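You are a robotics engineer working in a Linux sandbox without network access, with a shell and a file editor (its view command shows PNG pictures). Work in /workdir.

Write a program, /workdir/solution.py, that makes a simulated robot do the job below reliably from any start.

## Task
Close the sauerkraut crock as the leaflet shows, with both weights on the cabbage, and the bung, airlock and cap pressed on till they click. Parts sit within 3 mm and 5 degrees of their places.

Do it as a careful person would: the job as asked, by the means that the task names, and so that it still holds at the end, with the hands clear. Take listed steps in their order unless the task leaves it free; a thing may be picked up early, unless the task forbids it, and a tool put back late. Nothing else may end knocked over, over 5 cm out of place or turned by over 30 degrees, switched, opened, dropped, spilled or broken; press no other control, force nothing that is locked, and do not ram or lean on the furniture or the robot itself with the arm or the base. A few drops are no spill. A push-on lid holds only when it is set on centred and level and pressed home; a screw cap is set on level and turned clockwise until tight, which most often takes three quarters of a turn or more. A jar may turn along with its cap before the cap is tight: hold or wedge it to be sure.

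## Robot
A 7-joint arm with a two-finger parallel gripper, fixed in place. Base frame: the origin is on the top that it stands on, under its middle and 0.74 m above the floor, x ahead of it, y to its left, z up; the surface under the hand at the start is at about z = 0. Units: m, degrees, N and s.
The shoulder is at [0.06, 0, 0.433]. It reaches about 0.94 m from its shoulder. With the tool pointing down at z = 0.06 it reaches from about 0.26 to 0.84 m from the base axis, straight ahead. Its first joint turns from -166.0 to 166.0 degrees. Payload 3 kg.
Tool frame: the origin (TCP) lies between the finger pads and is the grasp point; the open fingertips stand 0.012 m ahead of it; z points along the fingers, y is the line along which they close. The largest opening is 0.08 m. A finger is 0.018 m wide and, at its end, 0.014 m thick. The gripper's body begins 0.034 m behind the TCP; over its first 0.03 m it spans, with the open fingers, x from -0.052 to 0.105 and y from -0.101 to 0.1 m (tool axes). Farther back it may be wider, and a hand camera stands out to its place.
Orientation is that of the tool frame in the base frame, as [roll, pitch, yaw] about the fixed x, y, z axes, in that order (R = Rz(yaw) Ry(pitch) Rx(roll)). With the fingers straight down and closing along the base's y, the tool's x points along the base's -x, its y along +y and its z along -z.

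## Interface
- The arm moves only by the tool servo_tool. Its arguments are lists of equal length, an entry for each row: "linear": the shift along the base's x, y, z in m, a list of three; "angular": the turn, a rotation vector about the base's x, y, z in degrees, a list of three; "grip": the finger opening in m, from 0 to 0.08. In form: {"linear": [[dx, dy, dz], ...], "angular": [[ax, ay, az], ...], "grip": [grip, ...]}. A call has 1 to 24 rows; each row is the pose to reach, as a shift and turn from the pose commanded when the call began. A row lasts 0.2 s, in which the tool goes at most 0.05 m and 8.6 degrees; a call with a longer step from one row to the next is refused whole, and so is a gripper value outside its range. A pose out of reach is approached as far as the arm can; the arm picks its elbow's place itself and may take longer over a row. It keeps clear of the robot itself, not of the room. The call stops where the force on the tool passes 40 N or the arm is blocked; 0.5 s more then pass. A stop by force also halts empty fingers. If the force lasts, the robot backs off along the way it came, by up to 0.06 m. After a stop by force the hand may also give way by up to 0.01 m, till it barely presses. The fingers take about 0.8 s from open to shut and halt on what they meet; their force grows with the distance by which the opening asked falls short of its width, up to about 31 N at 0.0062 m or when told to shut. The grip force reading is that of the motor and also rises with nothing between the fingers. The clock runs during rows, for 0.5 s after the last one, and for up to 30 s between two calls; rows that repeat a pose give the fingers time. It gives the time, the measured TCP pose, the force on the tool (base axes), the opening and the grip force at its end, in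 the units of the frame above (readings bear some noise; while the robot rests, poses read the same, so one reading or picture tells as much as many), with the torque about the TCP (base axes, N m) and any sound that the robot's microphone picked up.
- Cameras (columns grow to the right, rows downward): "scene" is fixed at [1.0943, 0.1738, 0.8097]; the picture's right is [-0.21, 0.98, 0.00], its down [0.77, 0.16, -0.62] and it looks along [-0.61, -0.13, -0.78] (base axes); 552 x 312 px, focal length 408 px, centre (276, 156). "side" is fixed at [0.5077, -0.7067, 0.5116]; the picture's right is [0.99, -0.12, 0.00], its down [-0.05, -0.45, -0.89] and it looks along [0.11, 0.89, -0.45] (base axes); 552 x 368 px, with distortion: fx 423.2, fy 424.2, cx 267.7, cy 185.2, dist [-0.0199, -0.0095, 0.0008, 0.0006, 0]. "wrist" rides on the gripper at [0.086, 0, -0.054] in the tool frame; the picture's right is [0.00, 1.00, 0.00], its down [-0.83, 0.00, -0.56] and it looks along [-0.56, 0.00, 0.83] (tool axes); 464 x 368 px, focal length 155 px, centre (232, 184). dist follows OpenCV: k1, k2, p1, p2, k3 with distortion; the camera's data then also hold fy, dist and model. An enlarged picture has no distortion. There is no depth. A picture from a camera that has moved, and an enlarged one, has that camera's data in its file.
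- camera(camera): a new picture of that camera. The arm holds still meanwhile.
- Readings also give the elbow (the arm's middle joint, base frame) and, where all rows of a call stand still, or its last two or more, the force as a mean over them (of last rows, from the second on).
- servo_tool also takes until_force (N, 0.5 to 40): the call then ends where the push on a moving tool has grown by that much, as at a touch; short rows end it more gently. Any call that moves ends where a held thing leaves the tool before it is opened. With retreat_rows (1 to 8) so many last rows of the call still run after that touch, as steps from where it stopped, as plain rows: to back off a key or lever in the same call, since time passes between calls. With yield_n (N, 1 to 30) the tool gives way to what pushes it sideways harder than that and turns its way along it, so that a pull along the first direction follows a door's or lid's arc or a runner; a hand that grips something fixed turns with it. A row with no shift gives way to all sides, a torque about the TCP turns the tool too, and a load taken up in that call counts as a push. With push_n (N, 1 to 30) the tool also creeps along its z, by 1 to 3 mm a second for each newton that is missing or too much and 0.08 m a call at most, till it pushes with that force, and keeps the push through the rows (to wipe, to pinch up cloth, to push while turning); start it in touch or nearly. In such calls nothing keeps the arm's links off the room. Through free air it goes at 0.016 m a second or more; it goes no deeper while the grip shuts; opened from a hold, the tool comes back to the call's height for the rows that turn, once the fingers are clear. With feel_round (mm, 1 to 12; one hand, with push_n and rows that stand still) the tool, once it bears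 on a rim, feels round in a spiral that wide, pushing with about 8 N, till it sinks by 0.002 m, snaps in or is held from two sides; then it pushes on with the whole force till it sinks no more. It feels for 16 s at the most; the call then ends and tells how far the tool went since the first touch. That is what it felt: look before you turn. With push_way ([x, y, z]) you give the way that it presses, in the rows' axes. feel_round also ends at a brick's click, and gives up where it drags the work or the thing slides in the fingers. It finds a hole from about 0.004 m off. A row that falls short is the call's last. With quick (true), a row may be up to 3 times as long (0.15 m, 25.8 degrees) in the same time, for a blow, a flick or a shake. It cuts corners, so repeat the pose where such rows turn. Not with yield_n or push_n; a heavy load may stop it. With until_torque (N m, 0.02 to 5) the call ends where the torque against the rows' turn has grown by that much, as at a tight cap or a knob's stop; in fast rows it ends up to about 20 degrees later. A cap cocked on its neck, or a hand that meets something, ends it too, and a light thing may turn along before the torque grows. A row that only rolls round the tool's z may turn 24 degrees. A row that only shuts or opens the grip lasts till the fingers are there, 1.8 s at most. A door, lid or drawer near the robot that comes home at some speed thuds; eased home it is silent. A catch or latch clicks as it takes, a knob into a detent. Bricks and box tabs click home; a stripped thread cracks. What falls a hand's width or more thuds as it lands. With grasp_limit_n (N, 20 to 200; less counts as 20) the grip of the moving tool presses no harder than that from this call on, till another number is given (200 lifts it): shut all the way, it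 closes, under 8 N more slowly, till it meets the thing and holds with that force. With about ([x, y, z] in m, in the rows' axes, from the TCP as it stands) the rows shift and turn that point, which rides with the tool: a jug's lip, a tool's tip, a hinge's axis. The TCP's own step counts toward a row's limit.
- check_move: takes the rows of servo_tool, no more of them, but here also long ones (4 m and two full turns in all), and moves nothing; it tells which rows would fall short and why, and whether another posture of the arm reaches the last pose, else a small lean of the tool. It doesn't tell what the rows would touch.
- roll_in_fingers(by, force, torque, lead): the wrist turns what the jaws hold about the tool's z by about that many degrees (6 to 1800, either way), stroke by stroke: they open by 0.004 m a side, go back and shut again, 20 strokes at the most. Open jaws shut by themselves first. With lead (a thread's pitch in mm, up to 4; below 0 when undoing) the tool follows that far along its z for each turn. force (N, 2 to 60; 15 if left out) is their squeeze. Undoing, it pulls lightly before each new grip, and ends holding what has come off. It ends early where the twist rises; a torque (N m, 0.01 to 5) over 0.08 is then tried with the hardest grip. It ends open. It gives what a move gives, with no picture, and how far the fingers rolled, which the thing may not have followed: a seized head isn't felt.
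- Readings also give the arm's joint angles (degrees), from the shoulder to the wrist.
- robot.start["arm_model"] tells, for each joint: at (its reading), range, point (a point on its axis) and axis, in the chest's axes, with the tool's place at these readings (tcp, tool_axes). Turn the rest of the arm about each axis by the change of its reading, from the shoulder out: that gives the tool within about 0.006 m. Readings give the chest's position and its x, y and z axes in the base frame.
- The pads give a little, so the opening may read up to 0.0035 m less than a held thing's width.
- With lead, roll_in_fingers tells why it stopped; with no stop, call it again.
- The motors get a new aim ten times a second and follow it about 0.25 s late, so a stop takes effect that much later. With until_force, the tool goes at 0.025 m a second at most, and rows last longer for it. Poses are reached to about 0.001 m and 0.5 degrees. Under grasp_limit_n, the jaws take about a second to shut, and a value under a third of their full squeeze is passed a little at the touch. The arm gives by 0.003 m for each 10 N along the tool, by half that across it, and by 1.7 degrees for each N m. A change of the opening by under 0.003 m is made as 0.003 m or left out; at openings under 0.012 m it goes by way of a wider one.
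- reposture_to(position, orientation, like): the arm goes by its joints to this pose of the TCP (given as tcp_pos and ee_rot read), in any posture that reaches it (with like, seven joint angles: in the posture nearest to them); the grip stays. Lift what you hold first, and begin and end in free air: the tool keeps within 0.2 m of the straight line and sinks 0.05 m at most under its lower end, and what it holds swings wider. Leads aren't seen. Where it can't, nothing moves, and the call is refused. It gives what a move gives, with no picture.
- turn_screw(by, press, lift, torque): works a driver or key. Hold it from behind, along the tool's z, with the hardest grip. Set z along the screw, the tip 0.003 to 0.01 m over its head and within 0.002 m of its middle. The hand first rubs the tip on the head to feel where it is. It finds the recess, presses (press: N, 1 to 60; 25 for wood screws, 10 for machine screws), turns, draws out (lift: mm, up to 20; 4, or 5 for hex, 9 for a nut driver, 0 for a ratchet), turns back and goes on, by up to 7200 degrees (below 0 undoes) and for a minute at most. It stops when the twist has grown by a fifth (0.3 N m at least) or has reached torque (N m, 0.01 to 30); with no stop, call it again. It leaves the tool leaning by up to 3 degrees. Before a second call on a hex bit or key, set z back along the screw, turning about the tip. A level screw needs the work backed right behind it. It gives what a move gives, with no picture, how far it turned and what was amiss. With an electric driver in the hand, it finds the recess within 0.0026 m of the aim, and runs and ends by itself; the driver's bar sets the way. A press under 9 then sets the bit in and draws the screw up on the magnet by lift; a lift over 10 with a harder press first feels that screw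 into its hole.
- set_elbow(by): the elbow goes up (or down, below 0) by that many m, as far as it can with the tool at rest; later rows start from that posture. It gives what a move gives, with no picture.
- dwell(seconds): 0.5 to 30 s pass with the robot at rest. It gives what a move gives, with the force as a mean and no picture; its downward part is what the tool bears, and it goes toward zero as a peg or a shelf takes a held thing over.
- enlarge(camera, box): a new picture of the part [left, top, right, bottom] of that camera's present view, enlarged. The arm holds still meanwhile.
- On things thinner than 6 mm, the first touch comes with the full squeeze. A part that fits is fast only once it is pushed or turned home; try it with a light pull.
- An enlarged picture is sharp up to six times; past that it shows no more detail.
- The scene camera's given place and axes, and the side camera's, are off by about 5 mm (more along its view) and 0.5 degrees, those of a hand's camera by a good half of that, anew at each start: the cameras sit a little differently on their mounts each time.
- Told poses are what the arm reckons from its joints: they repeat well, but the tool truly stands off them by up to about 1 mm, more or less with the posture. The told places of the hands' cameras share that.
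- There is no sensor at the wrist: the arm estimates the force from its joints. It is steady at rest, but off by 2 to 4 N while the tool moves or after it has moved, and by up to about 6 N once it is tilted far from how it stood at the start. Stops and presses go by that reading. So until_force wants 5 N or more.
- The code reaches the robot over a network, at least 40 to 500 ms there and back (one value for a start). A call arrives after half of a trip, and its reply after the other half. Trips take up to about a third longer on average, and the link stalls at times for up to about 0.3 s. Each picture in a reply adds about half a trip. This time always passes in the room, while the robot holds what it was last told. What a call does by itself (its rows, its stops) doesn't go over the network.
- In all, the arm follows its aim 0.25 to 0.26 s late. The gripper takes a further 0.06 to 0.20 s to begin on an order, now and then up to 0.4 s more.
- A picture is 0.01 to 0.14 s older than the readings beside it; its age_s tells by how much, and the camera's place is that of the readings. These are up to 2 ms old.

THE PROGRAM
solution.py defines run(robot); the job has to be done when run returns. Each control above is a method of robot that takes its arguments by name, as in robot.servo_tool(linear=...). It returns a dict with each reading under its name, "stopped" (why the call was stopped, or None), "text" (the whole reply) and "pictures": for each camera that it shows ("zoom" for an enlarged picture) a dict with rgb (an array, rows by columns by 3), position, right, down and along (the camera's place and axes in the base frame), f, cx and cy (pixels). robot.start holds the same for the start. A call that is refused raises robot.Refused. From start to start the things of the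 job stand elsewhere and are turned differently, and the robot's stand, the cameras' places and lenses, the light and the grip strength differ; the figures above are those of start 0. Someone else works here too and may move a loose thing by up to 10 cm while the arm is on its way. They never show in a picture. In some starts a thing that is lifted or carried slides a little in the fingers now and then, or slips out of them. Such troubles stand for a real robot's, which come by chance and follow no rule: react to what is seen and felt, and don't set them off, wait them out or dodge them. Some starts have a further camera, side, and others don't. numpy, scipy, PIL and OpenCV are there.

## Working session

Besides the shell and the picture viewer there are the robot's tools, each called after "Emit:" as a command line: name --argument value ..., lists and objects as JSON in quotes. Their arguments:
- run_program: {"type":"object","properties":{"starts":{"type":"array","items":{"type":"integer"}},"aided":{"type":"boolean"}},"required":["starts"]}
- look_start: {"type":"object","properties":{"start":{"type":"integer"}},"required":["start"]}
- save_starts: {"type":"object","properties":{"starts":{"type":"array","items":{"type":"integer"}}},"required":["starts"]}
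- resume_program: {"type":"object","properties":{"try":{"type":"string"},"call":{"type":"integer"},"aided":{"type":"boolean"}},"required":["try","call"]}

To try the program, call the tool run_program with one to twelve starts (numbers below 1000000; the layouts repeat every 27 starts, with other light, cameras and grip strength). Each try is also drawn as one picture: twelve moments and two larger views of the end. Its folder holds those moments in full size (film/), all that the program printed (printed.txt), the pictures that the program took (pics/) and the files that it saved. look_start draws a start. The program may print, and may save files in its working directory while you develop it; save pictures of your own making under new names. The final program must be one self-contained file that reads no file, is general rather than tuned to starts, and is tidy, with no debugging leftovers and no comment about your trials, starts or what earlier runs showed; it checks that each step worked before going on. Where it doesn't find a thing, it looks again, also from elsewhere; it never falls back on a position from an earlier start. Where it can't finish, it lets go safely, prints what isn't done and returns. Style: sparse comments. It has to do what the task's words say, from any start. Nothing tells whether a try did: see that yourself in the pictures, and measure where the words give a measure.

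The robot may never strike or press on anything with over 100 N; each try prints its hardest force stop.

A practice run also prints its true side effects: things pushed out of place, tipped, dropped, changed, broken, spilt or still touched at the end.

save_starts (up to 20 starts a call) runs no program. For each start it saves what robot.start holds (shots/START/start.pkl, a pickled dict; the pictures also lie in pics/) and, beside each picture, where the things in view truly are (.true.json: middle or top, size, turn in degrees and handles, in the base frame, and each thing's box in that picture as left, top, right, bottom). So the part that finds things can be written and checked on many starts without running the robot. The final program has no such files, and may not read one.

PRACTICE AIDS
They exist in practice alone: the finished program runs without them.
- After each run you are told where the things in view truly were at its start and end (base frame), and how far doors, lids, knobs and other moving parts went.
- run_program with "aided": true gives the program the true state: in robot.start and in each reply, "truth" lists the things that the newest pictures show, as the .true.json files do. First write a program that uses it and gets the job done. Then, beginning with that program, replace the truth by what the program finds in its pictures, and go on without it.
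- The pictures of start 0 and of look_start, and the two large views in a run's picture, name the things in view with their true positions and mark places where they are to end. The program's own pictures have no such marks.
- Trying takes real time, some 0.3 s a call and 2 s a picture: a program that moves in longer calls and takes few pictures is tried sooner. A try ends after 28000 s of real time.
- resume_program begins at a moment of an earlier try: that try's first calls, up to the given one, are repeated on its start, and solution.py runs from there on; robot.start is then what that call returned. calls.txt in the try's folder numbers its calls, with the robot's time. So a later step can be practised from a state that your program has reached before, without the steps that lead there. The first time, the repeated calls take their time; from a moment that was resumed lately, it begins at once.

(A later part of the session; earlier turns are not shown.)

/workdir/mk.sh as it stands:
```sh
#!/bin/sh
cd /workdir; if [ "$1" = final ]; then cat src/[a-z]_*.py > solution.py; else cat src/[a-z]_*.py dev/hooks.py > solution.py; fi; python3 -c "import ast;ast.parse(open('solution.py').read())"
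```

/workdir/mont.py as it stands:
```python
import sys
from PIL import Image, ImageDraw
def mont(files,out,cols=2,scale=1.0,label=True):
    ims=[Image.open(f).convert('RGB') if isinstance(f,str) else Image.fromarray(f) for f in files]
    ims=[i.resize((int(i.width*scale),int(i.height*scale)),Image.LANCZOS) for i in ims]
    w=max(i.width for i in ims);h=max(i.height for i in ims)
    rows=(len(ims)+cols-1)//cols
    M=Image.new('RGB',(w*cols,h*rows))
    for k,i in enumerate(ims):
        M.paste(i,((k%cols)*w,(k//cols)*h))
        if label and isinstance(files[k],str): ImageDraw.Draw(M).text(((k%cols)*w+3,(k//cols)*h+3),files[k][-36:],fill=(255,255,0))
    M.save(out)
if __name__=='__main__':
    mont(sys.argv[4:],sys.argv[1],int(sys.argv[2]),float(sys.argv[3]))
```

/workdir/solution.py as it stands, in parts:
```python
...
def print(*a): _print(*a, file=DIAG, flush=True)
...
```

```bash
cd /workdir; cat src/d_robot.py src/e_plan.py
```

```text
class Trouble(Exception):
    """A step did not go as expected; look again and retry."""


class NoWay(Trouble):
    """The arm found no way to a posture."""


class Body:
    """The robot's motions and pictures, with what it knows to be around it."""

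    def __init__(self, robot):
        self.robot, self.arm = robot, Arm(robot.start)
        self.things = [Thing("stand")]
        self.held = None
        self.grip = .08
        self.lens = np.eye(4)
        self.clicks = 0
        self.note(robot.start)

    def note(self, reply):
        self.reply = reply
        self.tool = frame(reply["tcp_pos"], Rot.from_euler("xyz", reply["ee_rot"], degrees=True).as_matrix())
        self.joints, self.opening = np.radians(reply["joint angles"]), reply["gripper_width"]
        heard = " ".join(line for line in reply["text"].splitlines() if line.startswith("heard"))
        self.clicks += "snap" in heard or "click" in heard
        return reply

    def besides(self, *things):
        return [t for t in self.things if not any(t is other for other in things)]

    def slide(self, goal, step=.03, **options):
        """Straight to the tool pose; tells whether the call was stopped on the way."""
        shift = goal[:3, 3] - self.tool[:3, 3]
        swing = Rot.from_matrix(goal[:3, :3] @ self.tool[:3, :3].T).as_rotvec(degrees=True)
        count = int(max(np.linalg.norm(shift) / step, np.linalg.norm(swing) / 6)) + 1
        for done in range(0, count, 24):
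            share = np.arange(1, min(24, count - done) + 1)[:, None] / count
            self.note(self.robot.servo_tool(linear=(share * shift).tolist(), angular=(share * swing).tolist(),
                                            grip=[self.grip] * len(share), **options))
            if self.reply["stopped"]:
                return True
        return False

    def shift(self, by, step=.03, **options):
        return self.slide(frame(by) @ self.tool, step, **options)

    def set_grip(self, opening, **options):
        self.grip = float(np.clip(opening, 0, .08))
        self.note(self.robot.servo_tool(linear=[[0, 0, 0]], angular=[[0, 0, 0]], grip=[self.grip], **options))

    def hand_room(self, tools, opening, things, held=None):
        """Clearance of the hand and of what it holds; the gripper's body is granted less than it has."""
        room = np.minimum(gap(PALM_SKIN, tools, things, .033) - self.arm.caution,
                          gap(FINGER_SKIN + FINGER_SIDE * opening / 2, tools, things))
        return room if held is None else np.minimum(room, gap(held.corners, tools, things))

    def room(self, q):
        tools, balls = self.arm.balls(q)
        return np.minimum(self.hand_room(tools, self.opening, self.things, self.held),
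                          self.arm.link_room(balls, self.things))

    def travel(self, goal):
        """By the joints to that posture, round whatever is in the way."""
        way = route(self.arm, self.joints, goal, self.room)
        if way is None:
            raise NoWay("no clear way for the arm")
        for stop in way:
            swing = np.abs((stop - self.joints) * (1, 1, 1, 1, 1, 1, .4)).max()
            for q in np.linspace(self.joints, stop, 2 + int(swing / .9))[1:]:
                tool = self.arm.forward(q[None])[0][0]
                try:
                    self.note(self.robot.reposture_to(
                        position=tool[:3, 3].tolist(), like=np.degrees(q).tolist(),
                        orientation=Rot.from_matrix(tool[:3, :3]).as_euler("xyz", degrees=True).tolist()))
                except self.robot.Refused as refusal:
                    raise NoWay(f"move refused: {refusal}")
                if self.reply["stopped"]:
                    raise Trouble(self.reply["stopped"])

    def view_of(self, picture, wrist=True):
        axes = Rot.from_matrix(np.array([picture["right"], picture["down"], picture["along"]]).T).as_matrix()
        camera, hand = frame(picture["position"], axes), None
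        if wrist:
            self.tool = camera @ inv(MOUNT)
            camera, hand = self.tool @ self.lens @ MOUNT, self.hand()
        return View(picture["rgb"], camera, picture["f"], (picture["cx"] - .5, picture["cy"] - .5), hand)

    def hand(self, loaded=True):
        """All that rides with the camera and blocks its view."""
        load = [Convex(self.held.corners / MM)] if self.held and loaded else []
        return Thing("hand", self.tool, Shape(PALM[:1] + fingers(self.opening) + load))

    def photo(self, points=None, margin=0.):
        """A wrist picture, enlarged to show these points with that margin round them."""
        if points is not None:
            v = apply(inv(self.tool @ self.lens @ MOUNT), np.atleast_2d(points))
            depth = np.maximum(v[:, 2:], .02)
            uv, pad = WRIST_FOCAL * v[:, :2] / depth + WRIST_SIZE / 2, WRIST_FOCAL * margin / depth
            low, high = (uv - pad).min(0), (uv + pad).max(0)
            zoom = min(5.5, 3.5 * depth.mean() / MM / WRIST_FOCAL, 1 / ((high - low) / WRIST_SIZE).max())
            half = WRIST_SIZE / 2 / zoom
            if zoom > 1.06:
                middle = np.clip((low + high) / 2, half, WRIST_SIZE - half)
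                box = np.round(np.r_[middle - half, middle + half]).astype(int).tolist()
                return self.view_of(self.robot.enlarge(camera="wrist", box=box)["pictures"]["zoom"])
        return self.view_of(self.robot.camera(camera="wrist")["pictures"]["wrist"])

    def picture_of(self, thing, margin=.012):
        return self.photo(thing.corners, margin)

    def face(self, point, distance, slant=0, toward=None, subject=None):
        """Brings the camera to look at the point from about that distance, slant degrees from overhead."""
        yaw, tip, far = lattice(range(0, 360, 20), (-30, -15, 0, 15, 30), (1, 1.3)).T
        tools = facing(yaw, WRIST_PITCH - slant - tip)
        cameras = tools @ MOUNT
        tools[:, :3, 3] = point - cameras[:, :3, 2] * distance * far[:, None] - cameras[:, :3, 3]
        cost = np.abs(tip) / 12 + 4 * (far - 1)
        eyes = (tools @ MOUNT)[:, :3, 3]
        if toward is not None:
            cost += angle((eyes - point) * (1, 1, 0), toward * (1, 1, 0)) / 25
        blocked = clearance(self.besides(subject), np.linspace(point + .012 * Z, eyes, 40)[3:], .012).min(0)
        cost += 3 * (.012 - blocked.clip(0)) / .012
        free = self.hand_room(tools, self.opening, self.things, self.held) > .025
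        if not free.any():
            raise Trouble("no place to look from")
        q, strain = self.arm.postures(tools[free], self.things)
        cost = cost[free] + .5 * strain + .25 * np.abs(q - self.joints).sum(1)
        for choice in np.argsort(cost)[:min(4, np.isfinite(cost).sum())]:
            try:
                return self.travel(q[choice])
            except NoWay:
                continue
        raise Trouble("no place to look from")


# kind: its handles, each a width, the stretch of the axis that the pads may take and the best place on it (mm)
HANDLES = {"weight": [(20, 14, 31, 26)], "cover": [(44, 16, 33, 29)], "bung": [(30, 2, 28, 26)],
           "airlock": [(38, 38, 88, 56), (9.6, 1, 18, 9)], "bell": [(23, 1, 41, 39)], "cap": [(46, 0, 11, 12)]}
EXITS = np.vstack([Z, unit(circle(.5, 1, 8)[0])])


def thickness(held):
    """The width of the handle that lies between the pads."""
    along = inv(held.pose)[2, 3] / MM
    return min(HANDLES[held.kind], key=lambda h: abs(along - np.clip(along, h[1], h[2])))[0] * MM


def grips(part, handle):
    """Tool poses that would hold the part by that handle, with a cost, cheapest first."""
    width, low, high, best = np.array(handle) * MM
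    lies = abs(part.axis[2]) < .7
    spin, pitch = np.mgrid[0:360:5 if lies else 15, -175:181:5].reshape(2, -1)
    spin = spin + azimuth(part.pose[2, :2]) * lies
    steep = angle((part.pose @ facing(spin, pitch))[:, :3, 2], -Z) < 56
    pitch, turned = pitch[steep], facing(spin[steep], pitch[steep])
    corners = np.vstack([solid.corners for solid in PALM + fingers(width + 6 * MM)])
    all_tools, costs = [], []
    for height, back in itertools.product(np.linspace(low + 4 * MM, high + 5 * MM, 10), np.arange(0, 11, 2.5) * MM):
        local = frame(height * Z) @ turned @ frame(-back * Z)
        tools = part.pose @ local
        x, _, z = np.moveaxis(apply(inv(local), np.outer(np.arange(low, high, MM), Z)), -1, 0) / MM
        contact = np.clip(np.minimum(8.5 - np.abs(x), np.minimum(z + 7, 11.3 - z)) / 3, 0, 1).sum(1)
        cost = (np.abs(pitch - 70 * lies) / 25 + angle(tools[:, :3, 2], -Z) / 60 + 3 * np.abs(tools[:, 2, 1])
                + (back / .006) ** 2 + 2 * abs(height - best) / (high - low) + np.maximum(0, 9 - contact) / 3)
        above = (tools[:, 2, :3] @ corners.T).min(1) + tools[:, 2, 3] > MM
        usable = (contact > 4.5) & above & ((back == 0) | (np.abs(local[:, 2, 2]) < .9))
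        all_tools.append(tools[usable])
        costs.append(cost[usable])
    order = np.argsort(np.concatenate(costs))
    return np.vstack(all_tools)[order], np.concatenate(costs)[order]


class Planner(Body):
    """Chooses grasps and ways to set things down that the arm can reach without touching anything."""

    def way_out(self, tool, q, opening, things, held=None, length=.055):
        """The best straight way from a tight place: its clearance, its shift and the posture at its end."""
        shifts = np.vstack([-tool[:3, 2], EXITS]) * length
        room = self.hand_room(frame(np.linspace(.12, 1, 7)[:, None, None] * shifts) @ tool, opening, things, held)
        ends, reached = self.arm.solve(frame(shifts) @ tool, np.tile(q, (len(shifts), 1)))
        room = np.minimum(room.min(0), .4 * room[-1])
        liking = np.r_[1.5 * (held is None), 1.2, np.zeros(len(EXITS) - 1)] * MM
        best = np.argmax(np.where(reached, np.minimum(room, 5 * MM) + liking, -1))
        return room[best] if reached[best] else -1, shifts[best], ends[best]

    def reachable_grips(self, part):
        """Batch by batch, the grasps with room for hand and arm: cost, tool pose, opening and posture of each."""
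        margins, things = np.array([7, 5, 3]) * MM, self.things + part.bumps[1:]
        for handle in HANDLES[part.kind]:
            width, (all_tools, all_costs), waiting = handle[0] * MM, grips(part, handle), np.zeros(0, int)
            for first in range(0, len(all_tools), 300):
                roomy = self.hand_room(all_tools[first:first + 300], width + 2 * margins[-1], things) > MM
                waiting = np.r_[waiting, first + np.flatnonzero(roomy)]
                if not len(waiting) or (len(waiting) < 120 and first + 300 < len(all_tools)):
                    continue
                tools, cost, waiting = all_tools[waiting], all_costs[waiting], waiting[:0]
                rooms = np.array([self.hand_room(tools, width + 2 * margin, things) for margin in margins])
                margin = margins[(rooms.clip(max=4 * MM) + .1 * margins[:, None]).argmax(0)]
                q, strain = self.arm.postures(tools, self.things)
                cost += .5 * strain + np.maximum(0, 4 - rooms.max(0) / MM) / 3 + (margins[0] - margin) / .004
                order = np.argsort(cost)[:np.isfinite(cost).sum()]
                yield list(zip(cost[order], tools[order], width + 2 * margin[order], q[order]))

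    def choose_grip(self, part, goals):
        """A grasp (tool, opening, approach shift, posture before it) for the first goal (seats, drop) that has one."""
        for (seats, drop), batches in zip(goals, itertools.tee(self.reachable_grips(part), len(goals))):
            placing, good, budget = {}, [], 150
            for batch in batches:
                for cost, tool, opening, q in batch:
                    held = part.at(inv(tool) @ part.pose)
                    key = tuple((held.pose[:3] * (30 * (part.kind == "weight"), 0, 30, 300)).round().ravel())
                    if key not in placing:
                        placing[key] = self.choose_place(held, seats, drop, part)[0]
                    if np.isfinite(placing[key]):
                        budget -= 1
                        way_in, shift, before = self.way_out(tool, q, opening, self.things)
                        if way_in > MM and self.way_out(tool, q, thickness(held), self.besides(part), held)[0] > -MM:
                            good.append((cost + placing[key], tool, opening, shift, before))
                    if len(good) == 10 or not budget:
                        break
                if good:
                    return min(good, key=lambda g: g[0])[1:]
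                if not budget:
                    break
        return None

    def choose_place(self, held, seats, drop, part=None):
        """Cost, seat, height above it to let go at, and posture to look from, for the best way to set a held part."""
        things = self.besides(part)
        opening = thickness(held) + 8 * MM
        if held.kind != "weight":
            seats = (seats[:, None] @ turn(Z, np.arange(0, 360, 15))).reshape(-1, 4, 4)
        seats = seats[angle((seats @ inv(held.pose))[:, :3, 2], -Z) < 100]
        if not len(seats):
            return np.inf, None, None, None
        tools = seats @ inv(held.pose)
        heights = np.arange(0, drop + MM, 2 * MM)
        free = self.hand_room(frame(heights[:, None, None] * Z) @ tools, opening, things) > 1.8 * MM
        height = heights[free.argmax(0)]
        tools = frame(np.outer(height, Z)) @ tools
        looks = np.array([self.look_pose(held, seat, things) for seat in seats])
        body = gap(PALM_SKIN, tools, things)
        descends = self.hand_room(np.linspace(tools, looks, 4)[1:], opening, things).min(0) > 2 * MM
        usable = np.flatnonzero(free.any(0) & descends & (self.hand_room(looks, opening, things, held) > 8 * MM))
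        if not len(usable):
            return np.inf, None, None, None
        q, strain = self.arm.postures(looks[usable], things)
        lower, reached = self.arm.solve(tools[usable], q)
        reached &= self.arm.link_room(self.arm.balls(lower)[1], things) > 8 * MM
        cost = np.where(reached, .3 * (strain + self.arm.strain(lower)[0]), np.inf)
        cost += height[usable] / .012 + (.03 - body[usable]) / .015
        cost += .05 * np.abs(q - self.joints).sum(1) * (part is None)
        best = np.argmin(cost)
        return cost[best], seats[usable[best]], height[usable[best]], q[best]

    @staticmethod
    def headroom(held, seat, things):
        """How far above its seat the part has to be to clear what stands under and round it."""
        corners = held.at(seat).corners
        tops = [t.corners[:, 2].max() for t in things if t.kind not in ("leaflet", "stand")
                and np.linalg.norm((t.centre - seat[:3, 3])[:2]) < .045]
        return max(0, max(tops, default=0) - corners[:, 2].min())

    def look_pose(self, held, seat, things):
        """The tool pose that holds the part well clear above the seat."""
        return frame(Z * (self.headroom(held, seat, things) + .028)) @ seat @ inv(held.pose)

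    def vantage(self, thing, others):
        """The nearest tool pose from which enough of the thing shows past the hand and what it holds."""
        ahead = unit(np.cross(self.tool[:3, 1], Z))
        shifts = [by * ahead + up * Z for by in np.arange(-10, 11) * .012 for up in (0, .02, .04, .06)]
        shifts = np.array(sorted(shifts, key=np.linalg.norm))
        tools = frame(shifts) @ self.tool
        q, usable = self.arm.solve(tools, np.tile(self.joints, (len(tools), 1)))
        usable &= self.arm.link_room(self.arm.balls(q)[1], self.things) > 8 * MM
        ways = np.linspace(self.tool, tools, 5)[1:]
        usable &= self.hand_room(ways, self.opening, self.things, self.held).min(0) > 6 * MM
        hand, best, most = self.hand(), self.tool, 0
        for tool in tools[usable]:
            _, way, weight = Sight(tool @ MOUNT, hand.at(tool)).outline(thing, others)
            shown = np.linalg.eigvalsh(way[:, :2].T * np.abs(weight) @ way[:, :2])[0]
            if shown > 1.15 * most:
                best, most = tool, shown
            if most > 25:
                break
        return best

    def spare_seats(self, part):
        """Free places on the boards where the part could rest: those for standing, then those for lying."""
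        others = [t for t in self.besides(part) if "board" not in t.kind]
        shares = lattice((-.4, 0, .4), (-.6, -.3, 0, .3, .6), [1])
        spots = np.vstack([apply(t.pose, t.shape.high * shares) for t in self.things if "board" in t.kind])
        reach = np.linalg.norm(spots - self.arm.foot, axis=1)
        cost = np.abs(reach - .48) - 3 * clearance(others, spots + .025 * Z, .12)
        for tilt in {"airlock": [90], "weight": [0], "cover": [0]}.get(part.kind, [0, 90]):
            seats = []
            for spot in spots[np.argsort(cost)[:2]]:
                for stance in turn(Z, azimuth(self.arm.foot - spot) + np.array([0, -50, 50, 180])) @ turn(Y, tilt):
                    rest = part.at(stance)
                    rest = part.at(frame(spot - np.r_[rest.centre[:2], rest.corners[:, 2].min()]) @ stance)
                    if clearance(others, rest.corners).min() > 8 * MM:
                        seats.append(rest.pose)
            if seats:
                yield np.array(seats)

    def choose_push(self, part):
        """A fingertip stroke (tool, opening, approach shift, posture, stroke) that brings the part into the open."""
        others, rng = self.besides(part), np.random.default_rng(part.pushes)
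        tall = [t for t in others if t.kind in ("crock", "leaflet", "stand")]
        lengths, count, strokes = np.arange(9) * .01, 2500, []
        for way in heading(np.arange(0, 360, 15)):
            line = np.outer(lengths, way)
            reach = np.linalg.norm((part.centre + line - self.arm.foot)[:, :2], axis=1)
            gain = clearance(tall, part.corners * (1, 1, 0) + .08 * Z + line[:, None], .075).mean(1)
            gain -= np.maximum(0, np.abs(reach - .5) - .2) + .08 * lengths
            slides = np.minimum.accumulate(clearance(others, part.corners + MM * Z + line[:, None]).min(1)) > -2 * MM
            gain = np.where(slides, gain - gain[0], -1)
            for opening in (0, .08) if gain.max() > 0 else ():
                tools = turn(Z, rng.uniform(0, 360, count)) @ turn(Y, rng.uniform(0, 55, count))
                tools = tools @ facing(rng.uniform(0, 360, count))
                tips = np.outer(rng.choice((-1, 1), count), Y) * (opening > 0) * .047 + .009 * Z
                behind = ((part.centre - part.corners) @ way).max() + rng.uniform(.008, .018, count)
                places = part.centre - np.outer(behind, way) + np.outer(rng.uniform(-4, 3, count) * MM, Z)
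                tools[:, :3, 3] = places - np.einsum("nij,nj->ni", tools[:, :3, :3], tips)
                tools = tools[self.hand_room(tools, opening, self.things) > 1.5 * MM][:80]
                free = self.hand_room(frame(line[1:, None] + .005 * way) @ tools, opening, others) > 1.5 * MM
                for tool, steps in zip(tools, np.minimum.accumulate(free).sum(0)):
                    moved = gain[:steps + 1].argmax()
                    worth = gain[moved] - angle(tool[:3, 2], -Z) * .1 * MM
                    if moved > 1:
                        strokes.append((worth, tool, opening, line[moved] + .005 * way))
        for _, tool, opening, stroke in sorted(strokes, key=lambda s: -s[0])[:200]:
            (q,), (strain,) = self.arm.postures(tool[None], self.things)
            if np.isfinite(strain) and self.arm.solve((frame(stroke) @ tool)[None], q[None])[1][0]:
                room, shift, before = self.way_out(tool, q, opening, self.things)
                if room > MM:
                    return tool, opening, shift, before, stroke
        return None
```

```bash
cd /workdir; rm -rf src_v3; cp -r src src_v3; ./mk.sh final; awk 'length>120' solution.py; wc solution.py; python3 - <<'EOF'
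import ast,re,collections
s=open('solution.py').read()
names=collections.Counter(re.findall(r'[A-Za-z_]\w*',s))
t=ast.parse(s)
for n in ast.walk(t):
    if isinstance(n,(ast.FunctionDef,ast.ClassDef)) and names[n.name]<2: print('unused',n.name)
    if isinstance(n,ast.Name) and isinstance(n.ctx,ast.Store) and names[n.id]<2: print('unused var',n.id)
EOF
ls runs | tail -8; df -h /workdir | tail -1
```

```text
 1655 10857 86460 solution.py
021_start21
022_start1081
022_start11
022_start13
022_start21
022_start24
022_start5
023_start24
/dev/vda        252G  5.9G   76G   8% /
```

```bash
cd /workdir; python3 -c "
import random
random.seed(20261230)
L=list(range(27)); random.shuffle(L)
S=[27*random.randrange(400,37000)+l for l in L]
print([(s,s%27) for s in S])"
```

```text
[(624213, 0), (645706, 1), (390082, 13), (59181, 24), (78923, 2), (193714, 16), (643852, 10), (731792, 11), (539680, 4), (693217, 19), (196197, 15), (918603, 9), (511118, 8), (193143, 12), (644969, 20), (155487, 21), (951537, 3), (376351, 25), (97766, 26), (132341, 14), (420341, 5), (790297, 7), (393088, 22), (843713, 17), (899901, 18), (459438, 6), (30803, 23)]
```

Emit:
run_program --starts '[624213,645706,390082,59181,78923,193714,643852,731792,539680,693217]'

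```text
start 624213: the program ran to its end; ended at 780 s after 383 calls; force stops 0; side effects: none; picture: runs/024_start624213/film.png
truly, at the start (base frame, m): sauerkraut crock middle [0.477, 0.172, 0.058], turned -146.0 degrees; half moon weight middle [0.391, -0.145, 0.024], turned -160.0 degrees; half moon weight middle [0.466, -0.045, 0.024], turned 48.0 degrees; wooden crock cover middle [0.325, 0.02, 0.025], turned 48.0 degrees; airlock bell middle [0.741, 0.173, 0.011], turned 43.0 degrees; rubber bung middle [0.677, 0.221, 0.022], turned 43.0 degrees; clear airlock middle [0.672, 0.274, 0.027], turned -107.0 degrees; airlock dust cap middle [0.738, 0.254, 0.014], turned 43.0 degrees; crock lid board middle [0.375, -0.026, 0.004], turned 48.0 degrees; crock leaflet middle [0.3, 0.323, 0.133], turned 46.0 degrees
truly, at the end (base frame, m): sauerkraut crock middle [0.477, 0.172, 0.058], turned -146.0 degrees; half moon weight middle [0.451, 0.154, 0.088], turned -147.0 degrees; half moon weight middle [0.503, 0.19, 0.088], turned 34.0 degrees; wooden crock cover middle [0.478, 0.172, 0.125], turned -23.0 degrees; airlock bell middle [0.478, 0.172, 0.193], turned -35.0 degrees; rubber bung middle [0.478, 0.172, 0.137], turned 46.0 degrees; clear airlock middle [0.478, 0.172, 0.177], turned 29.0 degrees; airlock dust cap middle [0.478, 0.172, 0.219], turned 49.0 degrees
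The crock is closed.

start 645706: the program ran to its end; ended at 813 s after 415 calls; force stops 0; side effects: none; picture: runs/024_start645706/film.png
truly, at the start (base frame, m): sauerkraut crock middle [0.32, 0.458, 0.058], turned 97.0 degrees; half moon weight middle [0.426, 0.147, 0.021], turned 110.0 degrees; half moon weight middle [0.41, 0.296, 0.024], turned 90.0 degrees; wooden crock cover middle [0.262, 0.25, 0.025], turned 90.0 degrees; airlock bell middle [0.289, 0.621, 0.029], turned 85.0 degrees; rubber bung middle [0.355, 0.614, 0.022], turned 169.0 degrees; clear airlock middle [0.275, 0.688, 0.027], turned 6.0 degrees; airlock dust cap middle [0.43, 0.707, 0.012], turned 66.0 degrees; crock lid board middle [0.33, 0.25, 0.004], turned 90.0 degrees
truly, at the end (base frame, m): sauerkraut crock middle [0.32, 0.458, 0.058], turned 97.0 degrees; half moon weight middle [0.325, 0.427, 0.088], turned -85.0 degrees; half moon weight middle [0.318, 0.49, 0.088], turned 97.0 degrees; wooden crock cover middle [0.32, 0.459, 0.125], turned 126.0 degrees; airlock bell middle [0.321, 0.458, 0.193], turned 91.0 degrees; rubber bung middle [0.32, 0.459, 0.137], turned 158.0 degrees; clear airlock middle [0.32, 0.459, 0.177], turned -159.0 degrees; airlock dust cap middle [0.32, 0.459, 0.219], turned 102.0 degrees
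truly, parts that move: kitchen scale tare button slides from 0 (shut) to 2 (open) mm: -0 at the start, -0 to -0 on the way, -0 at the end
Trying again: the hand met something on its way to the airlock.
The crock is closed.

start 390082: the program ran to its end; ended at 783 s after 424 calls; force stops 0; side effects: none; picture: runs/024_start390082/film.png
truly, at the start (base frame, m): sauerkraut crock middle [0.254, 0.453, 0.058], turned 175.0 degrees; half moon weight middle [0.416, 0.171, 0.024], turned 12.0 degrees; half moon weight middle [0.409, 0.3, 0.024], turned 93.0 degrees; wooden crock cover middle [0.263, 0.247, 0.025], turned 93.0 degrees; airlock bell middle [0.345, 0.752, 0.011], turned 170.0 degrees; rubber bung middle [0.325, 0.616, 0.022], turned -1.0 degrees; clear airlock middle [0.27, 0.666, 0.027], turned 61.0 degrees; airlock dust cap middle [0.416, 0.697, 0.014], turned 22.0 degrees; crock lid board middle [0.331, 0.25, 0.004], turned 93.0 degrees; crock leaflet middle [0.04, 0.46, 0.133], turned 90.0 degrees
truly, at the end (base frame, m): sauerkraut crock middle [0.254, 0.453, 0.058], turned 175.0 degrees; half moon weight middle [0.286, 0.451, 0.088], turned -5.0 degrees; half moon weight middle [0.221, 0.456, 0.088], turned 176.0 degrees; wooden crock cover middle [0.252, 0.453, 0.125], turned 86.0 degrees; airlock bell middle [0.253, 0.454, 0.193], turned 55.0 degrees; rubber bung middle [0.252, 0.453, 0.137], turned -5.0 degrees; clear airlock middle [0.252, 0.453, 0.177], turned 90.0 degrees; airlock dust cap middle [0.252, 0.453, 0.219], turned 46.0 degrees
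truly, parts that move: kitchen scale tare button slides from 0 (shut) to 2 (open) mm: -0 at the start, -0 to -0 on the way, -0 at the end
Giving up: move refused: it found no way there; nothing moved.
The crock is closed.

start 59181: the program ran to its end; ended at 813 s after 404 calls; force stops 0; side effects: none; picture: runs/024_start59181/film.png
truly, at the start (base frame, m): sauerkraut crock middle [0.325, 0.408, 0.058], turned 92.0 degrees; half moon weight middle [0.433, 0.121, 0.024], turned -30.0 degrees; half moon weight middle [0.41, 0.246, 0.024], turned 90.0 degrees; wooden crock cover middle [0.262, 0.2, 0.025], turned 90.0 degrees; airlock bell middle [0.278, 0.505, 0.011], turned 2.0 degrees; rubber bung middle [0.358, 0.569, 0.022], turned -177.0 degrees; clear airlock middle [0.448, 0.572, 0.018], turned 74.0 degrees; airlock dust cap middle [0.401, 0.664, 0.014], turned 117.0 degrees; crock lid board middle [0.33, 0.2, 0.004], turned 90.0 degrees
truly, at the end (base frame, m): sauerkraut crock middle [0.325, 0.409, 0.058], turned 92.0 degrees; half moon weight middle [0.325, 0.44, 0.088], turned 92.0 degrees; half moon weight middle [0.326, 0.376, 0.088], turned -88.0 degrees; wooden crock cover middle [0.326, 0.407, 0.125], turned 177.0 degrees; airlock bell middle [0.326, 0.407, 0.193], turned -69.0 degrees; rubber bung middle [0.326, 0.407, 0.137], turned -180.0 degrees; clear airlock middle [0.326, 0.407, 0.177], turned 31.0 degrees; airlock dust cap middle [0.326, 0.407, 0.219], turned 121.0 degrees
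The crock is closed.

start 78923: the program ran to its end; ended at 757 s after 362 calls; force stops 0; side effects: none; picture: runs/024_start78923/film.png
truly, at the start (base frame, m): sauerkraut crock middle [0.323, 0.462, 0.058], turned -164.0 degrees; half moon weight middle [0.423, 0.194, 0.024], turned 123.0 degrees; half moon weight middle [0.41, 0.296, 0.024], turned 90.0 degrees; wooden crock cover middle [0.262, 0.25, 0.025], turned 90.0 degrees; airlock bell middle [0.336, 0.59, 0.029], turned -175.0 degrees; rubber bung middle [0.389, 0.6, 0.022], turned -158.0 degrees; clear airlock middle [0.28, 0.764, 0.019], turned 88.0 degrees; airlock dust cap middle [0.355, 0.677, 0.014], turned 102.0 degrees; crock lid board middle [0.33, 0.25, 0.004], turned 90.0 degrees; crock leaflet middle [0.062, 0.462, 0.133], turned 90.0 degrees; airlock board middle [0.35, 0.655, 0.014], turned 90.0 degrees
truly, at the end (base frame, m): sauerkraut crock middle [0.323, 0.462, 0.058], turned -164.0 degrees; half moon weight middle [0.292, 0.453, 0.088], turned -164.0 degrees; half moon weight middle [0.354, 0.472, 0.088], turned 16.0 degrees; wooden crock cover middle [0.322, 0.462, 0.125], turned 76.0 degrees; airlock bell middle [0.321, 0.463, 0.193], turned -141.0 degrees; rubber bung middle [0.322, 0.462, 0.137], turned -158.0 degrees; clear airlock middle [0.322, 0.462, 0.177], turned -167.0 degrees; airlock dust cap middle [0.322, 0.462, 0.219], turned 103.0 degrees
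The crock is closed.

start 193714: the program ran to its end; ended at 911 s after 508 calls; force stops 0; side effects: none; picture: runs/024_start193714/film.png
truly, at the start (base frame, m): sauerkraut crock middle [0.325, 0.403, 0.058], turned 93.0 degrees; half moon weight middle [0.428, 0.102, 0.022], turned 170.0 degrees; half moon weight middle [0.41, 0.246, 0.024], turned 90.0 degrees; wooden crock cover middle [0.262, 0.2, 0.025], turned 90.0 degrees; airlock bell middle [0.336, 0.51, 0.011], turned -8.0 degrees; rubber bung middle [0.422, 0.575, 0.022], turned 178.0 degrees; clear airlock middle [0.233, 0.755, 0.019], turned -66.0 degrees; airlock dust cap middle [0.402, 0.651, 0.014], turned -95.0 degrees; crock lid board middle [0.33, 0.2, 0.004], turned 90.0 degrees
truly, at the end (base frame, m): sauerkraut crock middle [0.325, 0.403, 0.058], turned 93.0 degrees; half moon weight middle [0.327, 0.372, 0.088], turned -87.0 degrees; half moon weight middle [0.323, 0.436, 0.088], turned 93.0 degrees; wooden crock cover middle [0.325, 0.403, 0.125], turned 19.0 degrees; airlock bell middle [0.325, 0.402, 0.193], turned -139.0 degrees; rubber bung middle [0.325, 0.403, 0.137], turned -178.0 degrees; clear airlock middle [0.325, 0.403, 0.177], turned -47.0 degrees; airlock dust cap middle [0.325, 0.403, 0.219], turned -78.0 degrees
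Trying again: stopped in row 5: the held thing left the tool; the commanded pose is now the measured one.
Trying again: the cap is no longer where it was.
The crock is closed.

start 643852: the program ran to its end; ended at 923 s after 435 calls; force stops 0; side effects: none; picture: runs/024_start643852/film.png
truly, at the start (base frame, m): sauerkraut crock middle [0.35, 0.461, 0.058], turned 87.0 degrees; half moon weight middle [0.448, 0.142, 0.021], turned -143.0 degrees; half moon weight middle [0.41, 0.296, 0.024], turned 90.0 degrees; wooden crock cover middle [0.262, 0.25, 0.025], turned 90.0 degrees; airlock bell middle [0.336, 0.597, 0.029], turned -41.0 degrees; rubber bung middle [0.328, 0.654, 0.022], turned -62.0 degrees; clear airlock middle [0.307, 0.803, 0.019], turned -105.0 degrees; airlock dust cap middle [0.391, 0.723, 0.014], turned 163.0 degrees; crock lid board middle [0.33, 0.25, 0.004], turned 90.0 degrees; crock leaflet middle [0.042, 0.505, 0.133], turned 90.0 degrees; airlock board middle [0.35, 0.655, 0.014], turned 90.0 degrees
truly, at the end (base frame, m): sauerkraut crock middle [0.35, 0.461, 0.058], turned 87.0 degrees; half moon weight middle [0.35, 0.429, 0.088], turned -93.0 degrees; half moon weight middle [0.351, 0.494, 0.088], turned 87.0 degrees; wooden crock cover middle [0.35, 0.462, 0.125], turned 117.0 degrees; airlock bell middle [0.35, 0.461, 0.193], turned 56.0 degrees; rubber bung middle [0.35, 0.462, 0.137], turned -64.0 degrees; clear airlock middle [0.35, 0.462, 0.177], turned -122.0 degrees; airlock dust cap middle [0.35, 0.462, 0.219], turned 160.0 degrees
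truly, parts that move: kitchen scale tare button slides from 0 (shut) to 2 (open) mm: -0 at the start, -0 to -0 on the way, -0 at the end
Trying again: the bell does not sit in the fingers as expected.
The crock is closed.

start 731792: the program ran to its end; ended at 720 s after 395 calls; force stops 0; side effects: none; picture: runs/024_start731792/film.png
truly, at the start (base frame, m): sauerkraut crock middle [0.344, 0.453, 0.058], turned 95.0 degrees; half moon weight middle [0.465, 0.135, 0.021], turned 174.0 degrees; half moon weight middle [0.41, 0.296, 0.024], turned 90.0 degrees; wooden crock cover middle [0.262, 0.25, 0.025], turned 90.0 degrees; airlock bell middle [0.452, 0.693, 0.011], turned 94.0 degrees; rubber bung middle [0.459, 0.611, 0.014], turned 99.0 degrees; clear airlock middle [0.279, 0.707, 0.026], turned -27.0 degrees; airlock dust cap middle [0.364, 0.616, 0.014], turned -27.0 degrees; crock lid board middle [0.33, 0.25, 0.004], turned 90.0 degrees; crock leaflet middle [0.041, 0.505, 0.133], turned 84.0 degrees; airlock board middle [0.35, 0.655, 0.014], turned 90.0 degrees
truly, at the end (base frame, m): sauerkraut crock middle [0.344, 0.453, 0.058], turned 95.0 degrees; half moon weight middle [0.346, 0.421, 0.088], turned -85.0 degrees; half moon weight middle [0.342, 0.484, 0.088], turned 95.0 degrees; wooden crock cover middle [0.344, 0.454, 0.125], turned 125.0 degrees; airlock bell middle [0.344, 0.453, 0.193], turned -30.0 degrees; rubber bung middle [0.344, 0.454, 0.137], turned 36.0 degrees; clear airlock middle [0.344, 0.454, 0.177], turned 110.0 degrees; airlock dust cap middle [0.344, 0.454, 0.219], turned -9.0 degrees
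The crock is closed.

start 539680: the program ran to its end; ended at 857 s after 391 calls; force stops 0; side effects: none; picture: runs/024_start539680/film.png
truly, at the start (base frame, m): sauerkraut crock middle [0.301, 0.401, 0.058], turned -95.0 degrees; half moon weight middle [0.24, 0.646, 0.024], turned 90.0 degrees; half moon weight middle [0.211, 0.547, 0.024], turned 86.0 degrees; wooden crock cover middle [0.388, 0.6, 0.025], turned -90.0 degrees; airlock bell middle [0.308, 0.205, 0.029], turned -46.0 degrees; rubber bung middle [0.26, 0.23, 0.022], turned -90.0 degrees; clear airlock middle [0.406, 0.125, 0.019], turned -33.0 degrees; airlock dust cap middle [0.225, 0.124, 0.011], turned -68.0 degrees; crock leaflet middle [0.608, 0.423, 0.133], turned -85.0 degrees; airlock board middle [0.3, 0.195, 0.014], turned -90.0 degrees
truly, at the end (base frame, m): sauerkraut crock middle [0.301, 0.401, 0.058], turned -95.0 degrees; half moon weight middle [0.298, 0.37, 0.088], turned -95.0 degrees; half moon weight middle [0.305, 0.433, 0.088], turned 85.0 degrees; wooden crock cover middle [0.301, 0.402, 0.125], turned -95.0 degrees; airlock bell middle [0.301, 0.402, 0.193], turned -50.0 degrees; rubber bung middle [0.301, 0.402, 0.137], turned -155.0 degrees; clear airlock middle [0.301, 0.402, 0.177], turned 9.0 degrees; airlock dust cap middle [0.301, 0.402, 0.219], turned 91.0 degrees
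Trying again: the airlock stopped 14 mm short of its place.
The crock is closed.

start 693217: the program ran to its end; ended at 652 s after 380 calls; force stops 0; side effects: none; picture: runs/024_start693217/film.png
truly, at the start (base frame, m): sauerkraut crock middle [0.314, 0.424, 0.058], turned 0.0 degrees; half moon weight middle [0.41, 0.204, 0.024], turned -90.0 degrees; half moon weight middle [0.41, 0.296, 0.024], turned 90.0 degrees; wooden crock cover middle [0.262, 0.25, 0.025], turned 90.0 degrees; airlock bell middle [0.287, 0.631, 0.029], turned -85.0 degrees; rubber bung middle [0.351, 0.588, 0.022], turned 159.0 degrees; clear airlock middle [0.471, 0.616, 0.019], turned -5.0 degrees; airlock dust cap middle [0.403, 0.734, 0.011], turned 111.0 degrees; crock lid board middle [0.33, 0.25, 0.004], turned 90.0 degrees; crock leaflet middle [0.054, 0.489, 0.133], turned 87.0 degrees
truly, at the end (base frame, m): sauerkraut crock middle [0.314, 0.424, 0.058], turned 0.0 degrees; half moon weight middle [0.346, 0.423, 0.088], turned 0.0 degrees; half moon weight middle [0.282, 0.423, 0.088], turned -179.0 degrees; wooden crock cover middle [0.314, 0.423, 0.125], turned 90.0 degrees; airlock bell middle [0.314, 0.422, 0.193], turned -98.0 degrees; rubber bung middle [0.314, 0.423, 0.137], turned 159.0 degrees; clear airlock middle [0.314, 0.423, 0.177], turned -45.0 degrees; airlock dust cap middle [0.314, 0.423, 0.219], turned -130.0 degrees
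The crock is closed.
```

```bash
cd /workdir; ls runs/024_start390082; ls runs/024_start390082/pics | tail -8; cat runs/024_start390082/printed.txt; tail -32 runs/024_start390082/calls.txt | cut -c1-330; cat dev/when.py; cmp solution.py <(cat src/[a-z]_*.py) && echo same
```

```text
calls.txt
film
film.png
pics
printed.txt
solution.py
455_zoom.json
455_zoom.png
458_zoom.json
458_zoom.png
461_zoom.json
461_zoom.png
464_zoom.json
464_zoom.png
Giving up: move refused: it found no way there; nothing moved.
The crock is closed.
392 728.9 s servo_tool
393 729.8 s servo_tool
394 730.7 s servo_tool
395 731.6 s servo_tool
396 732.4 s servo_tool
397 733.3 s servo_tool
398 734.2 s servo_tool
399 735.1 s servo_tool
400 736.1 s servo_tool
401 737.0 s servo_tool
402 737.9 s servo_tool
403 738.7 s servo_tool
404 739.6 s servo_tool
405 741.1 s servo_tool
406 742.8 s servo_tool
407 744.5 s reposture_to
408 746.0 s reposture_to
409 746.1 s enlarge
410 748.6 s reposture_to
411 750.2 s reposture_to
412 750.4 s enlarge
413 756.9 s reposture_to
414 758.5 s reposture_to
415 758.7 s enlarge
416 761.1 s reposture_to
417 762.8 s reposture_to
418 763.0 s enlarge
419 773.4 s servo_tool
420 776.7 s reposture_to
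421 779.2 s reposture_to
422 781.1 s reposture_to
423 782.6 s reposture_to
from dv import *
import json
from PIL import Image
def pv(r,n):
    f=glob.glob(f'/workdir/runs/{r}/pics/{n:03d}_*.json')[0]; p=json.load(open(f)); p['rgb']=np.array(Image.open(f[:-4]+'png').convert('RGB'))
    return mkview(dict(pic=p,cam='wrist',last=dict(gripper_width=.08)))
if __name__=='__main__':
  S=pickle.load(open('/workdir/runs/019_start1081/states.pkl','rb'))[4]
  W=[Thing(k,p) for k,p,_ in S['things']]; sock=[t for t in W if t.kind=='socket'][0]; print(desc(sock))
  for n in (37,224,227,231,237,286,288,331):
    v=pv('018_start1081',n)
    f=seek('socket',v,sock.centre*(1,1,0)+.004*Z,.12,[],None)
    print(n,[desc(t) for t in f[:1]])
  V=[pv('018_start1081',n) for n in (333,335)]
  c=seek('cap',V[0],np.array([.452,.71,0]),.1,[],None)[0]; c=best_reading(c,V,[]); print(desc(c))
  b=[t for t in W if t.kind=='small board'][0]; print(desc(b)); b=fit(b.at(frame((.022,.003,0))@b.pose),[pv('018_start1081',331)],doubt((6,6,.7),(.2,.2,3))); print(desc(b))
  pickle.dump((c.pose,b.pose),open('cap1081.pkl','wb'))
same
```

View /workdir/runs/024_start390082/film.png

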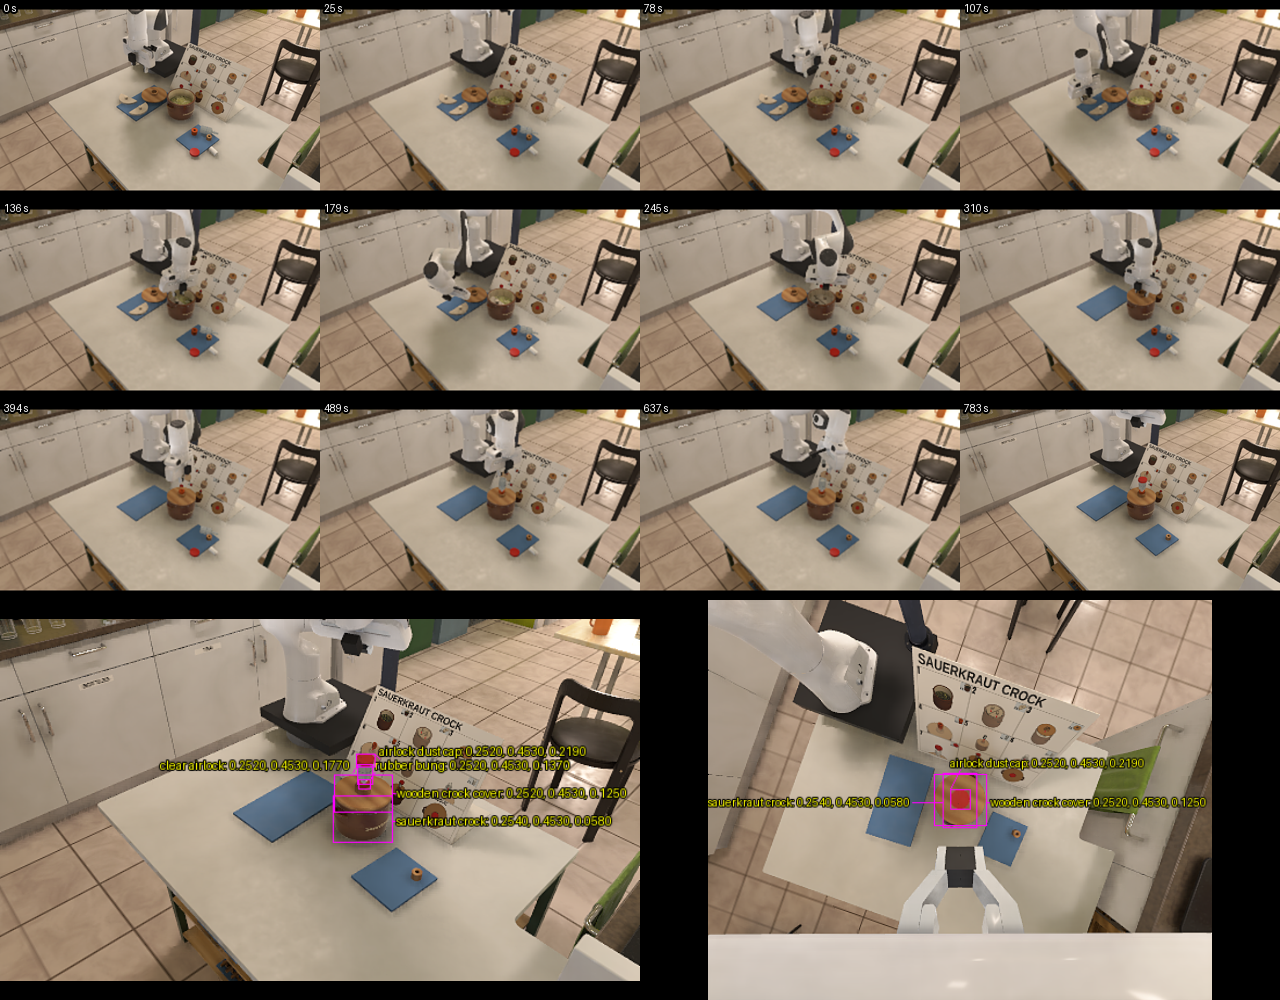

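```bash
cd /workdir; cat dev/dv.py; for s in 59181 390082; do echo == $s; tail -22 runs/024_start$s/calls.txt | tr '\n' ';'; echo; ls runs/024_start$s/pics/*.png | tail -7; done; grep -h REFUSED runs/*/diag.txt | cut -c1-140 | sort | uniq -c | sort -rn | head -20; ls runs/*/diag.txt | wc -l
```

```text
import sys,glob,pickle,time,os
sys.path.insert(0,'/workdir')
exec(''.join(open(f).read() for f in sorted(glob.glob('/workdir/src/[a-z]_*.py'))))
from mont import mont
np.set_printoptions(precision=2,suppress=True,linewidth=170)
_vi=View.__init__
def _init(s,rgb,*a): _vi(s,rgb,*a); s.rgb=rgb
View.__init__=_init
def load(d): return pickle.load(open((d if '/' in d else '/workdir/runs/'+d)+'/log.pkl','rb'))
def mkview(l,corr=np.eye(4),off=-.5):
    p=l['pic']; cam=frame(p['position'],Rot.from_matrix(np.array([p['right'],p['down'],p['along']]).T).as_matrix())
    hand=None
    if l['cam']=='wrist':
        hand=Thing('hand',cam@inv(MOUNT),Shape(PALM[:1]+fingers(l['last']['gripper_width']))); cam=cam@corr
    return View(p['rgb'],cam,p['f'],(p['cx']+off,p['cy']+off),hand)
def draw(view,things,others=(),s=2,crop=None):
    im=cv2.resize(view.rgb,None,fx=s,fy=s,interpolation=cv2.INTER_CUBIC); U=[]
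    for t in things:
        p,way,w=view.outline(t,[o for o in others if o is not t])
        if not len(p): continue
        off,cl,n=view.match(p,way,w,1); uv=view.project(p); U.append(uv)
        for u,o,c,ww in zip(uv,off,cl,w):
            cv2.circle(im,tuple(np.round(((u+.5)*s-.5)*8).astype(int)),9 if abs(ww)>.5 else 5,(0,255,0) if c>.4 and abs(o)<1.2 else (255,0,255),-1,cv2.LINE_AA,3)
    if crop and U:
        U=np.vstack(U)*s; c=(U.min(0)+U.max(0))/2; h=np.ptp(U,axis=0).max()/2*1.15+6
        im=cv2.warpAffine(im,np.array([[1,0,h-c[0]],[0,1,h-c[1]]])*crop/(2*h),(crop,crop),flags=cv2.INTER_AREA)
    return im
def desc(t): return '%s c%s az%.1f tilt%.1f yaw%.1f m%s'%(t.kind,np.round(t.centre*1000,1),azimuth(t.axis),angle(t.axis,Z),azimuth(t.pose[:3,0]),np.round(t.merit,2))
def placed(kind,centre,R=np.eye(4)):
    return Thing(kind,frame(centre)@R@frame(-SHAPES[kind].centre))
KIND = {'airlock bell':'bell','airlock dust cap':'cap','clear airlock':'airlock','crock leaflet':'leaflet','half moon weight':'weight','rubber bung':'bung','sauerkraut crock':'crock','wooden crock cover':'cover','airlock board':'small board','crock lid board':'large board'}
def truths(s,extra=()):
    import json
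    th={}
    for t in [t for f in glob.glob(f'/workdir/shots/{s%27}/pics/*.true.json') for t in json.load(open(f))['things']]+list(extra):
        if t['name'] in KIND: th[(KIND[t['name']],tuple(np.round(t['centre'],2)))]=t
    return [(k,t) for (k,c),t in th.items()]
def guesses(k,t):
    c=np.array(t['centre'])
    if k=='small board': c=c*(1,1,0)+.004*Z
    if t['tilt']>45: return [placed(k,c,turn(Z,t['yaw']+s)@turn(Y,90)) for s in (90,-90)]
    return [placed(k,c,turn(Z,t['yaw']))]
SURVEYS=sorted(glob.glob('/workdir/runs/00[45]_*'))
def startno(r): return int(r.split('start')[1])

def lview(l,dist=None,ppm=3300):
    v=mkview(l,inv(MOUNT)@l['lens']@MOUNT)
    if dist is not None:
        if np.ndim(dist): dist=np.linalg.norm(v.eye-dist)
        k=ppm*dist/v.focal
        if k<1:
            im=cv2.warpAffine(v.rgb,np.array([[k,0,0],[0,k,0]]),tuple((v.size*k).astype(int)),flags=cv2.INTER_LINEAR)
            v=View(im,v.camera,v.focal*k,v.middle*k,v.hand)
    return v
== 59181
383 770.3 s servo_tool;384 771.3 s servo_tool;385 772.3 s servo_tool;386 773.4 s servo_tool;387 774.4 s servo_tool;388 775.5 s servo_tool;389 777.1 s servo_tool;390 778.7 s servo_tool;391 781.2 s reposture_to;392 781.5 s enlarge;393 784.1 s reposture_to;394 785.8 s reposture_to;395 786.1 s enlarge;396 792.2 s reposture_to;397 794.0 s reposture_to;398 794.3 s enlarge;399 796.4 s reposture_to;400 798.1 s reposture_to;401 799.9 s reposture_to;402 800.2 s enlarge;403 811.0 s reposture_to;404 812.7 s reposture_to;
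runs/024_start59181/pics/415_zoom.png
runs/024_start59181/pics/418_zoom.png
runs/024_start59181/pics/421_zoom.png
runs/024_start59181/pics/439_zoom.png
runs/024_start59181/pics/442_zoom.png
runs/024_start59181/pics/445_zoom.png
runs/024_start59181/pics/449_zoom.png
== 390082
402 737.9 s servo_tool;403 738.7 s servo_tool;404 739.6 s servo_tool;405 741.1 s servo_tool;406 742.8 s servo_tool;407 744.5 s reposture_to;408 746.0 s reposture_to;409 746.1 s enlarge;410 748.6 s reposture_to;411 750.2 s reposture_to;412 750.4 s enlarge;413 756.9 s reposture_to;414 758.5 s reposture_to;415 758.7 s enlarge;416 761.1 s reposture_to;417 762.8 s reposture_to;418 763.0 s enlarge;419 773.4 s servo_tool;420 776.7 s reposture_to;421 779.2 s reposture_to;422 781.1 s reposture_to;423 782.6 s reposture_to;
runs/024_start390082/pics/430_zoom.png
runs/024_start390082/pics/433_zoom.png
runs/024_start390082/pics/436_zoom.png
runs/024_start390082/pics/455_zoom.png
runs/024_start390082/pics/458_zoom.png
runs/024_start390082/pics/461_zoom.png
runs/024_start390082/pics/464_zoom.png
      1      REFUSED 381 reposture_to it found no way there; nothing moved
51
```

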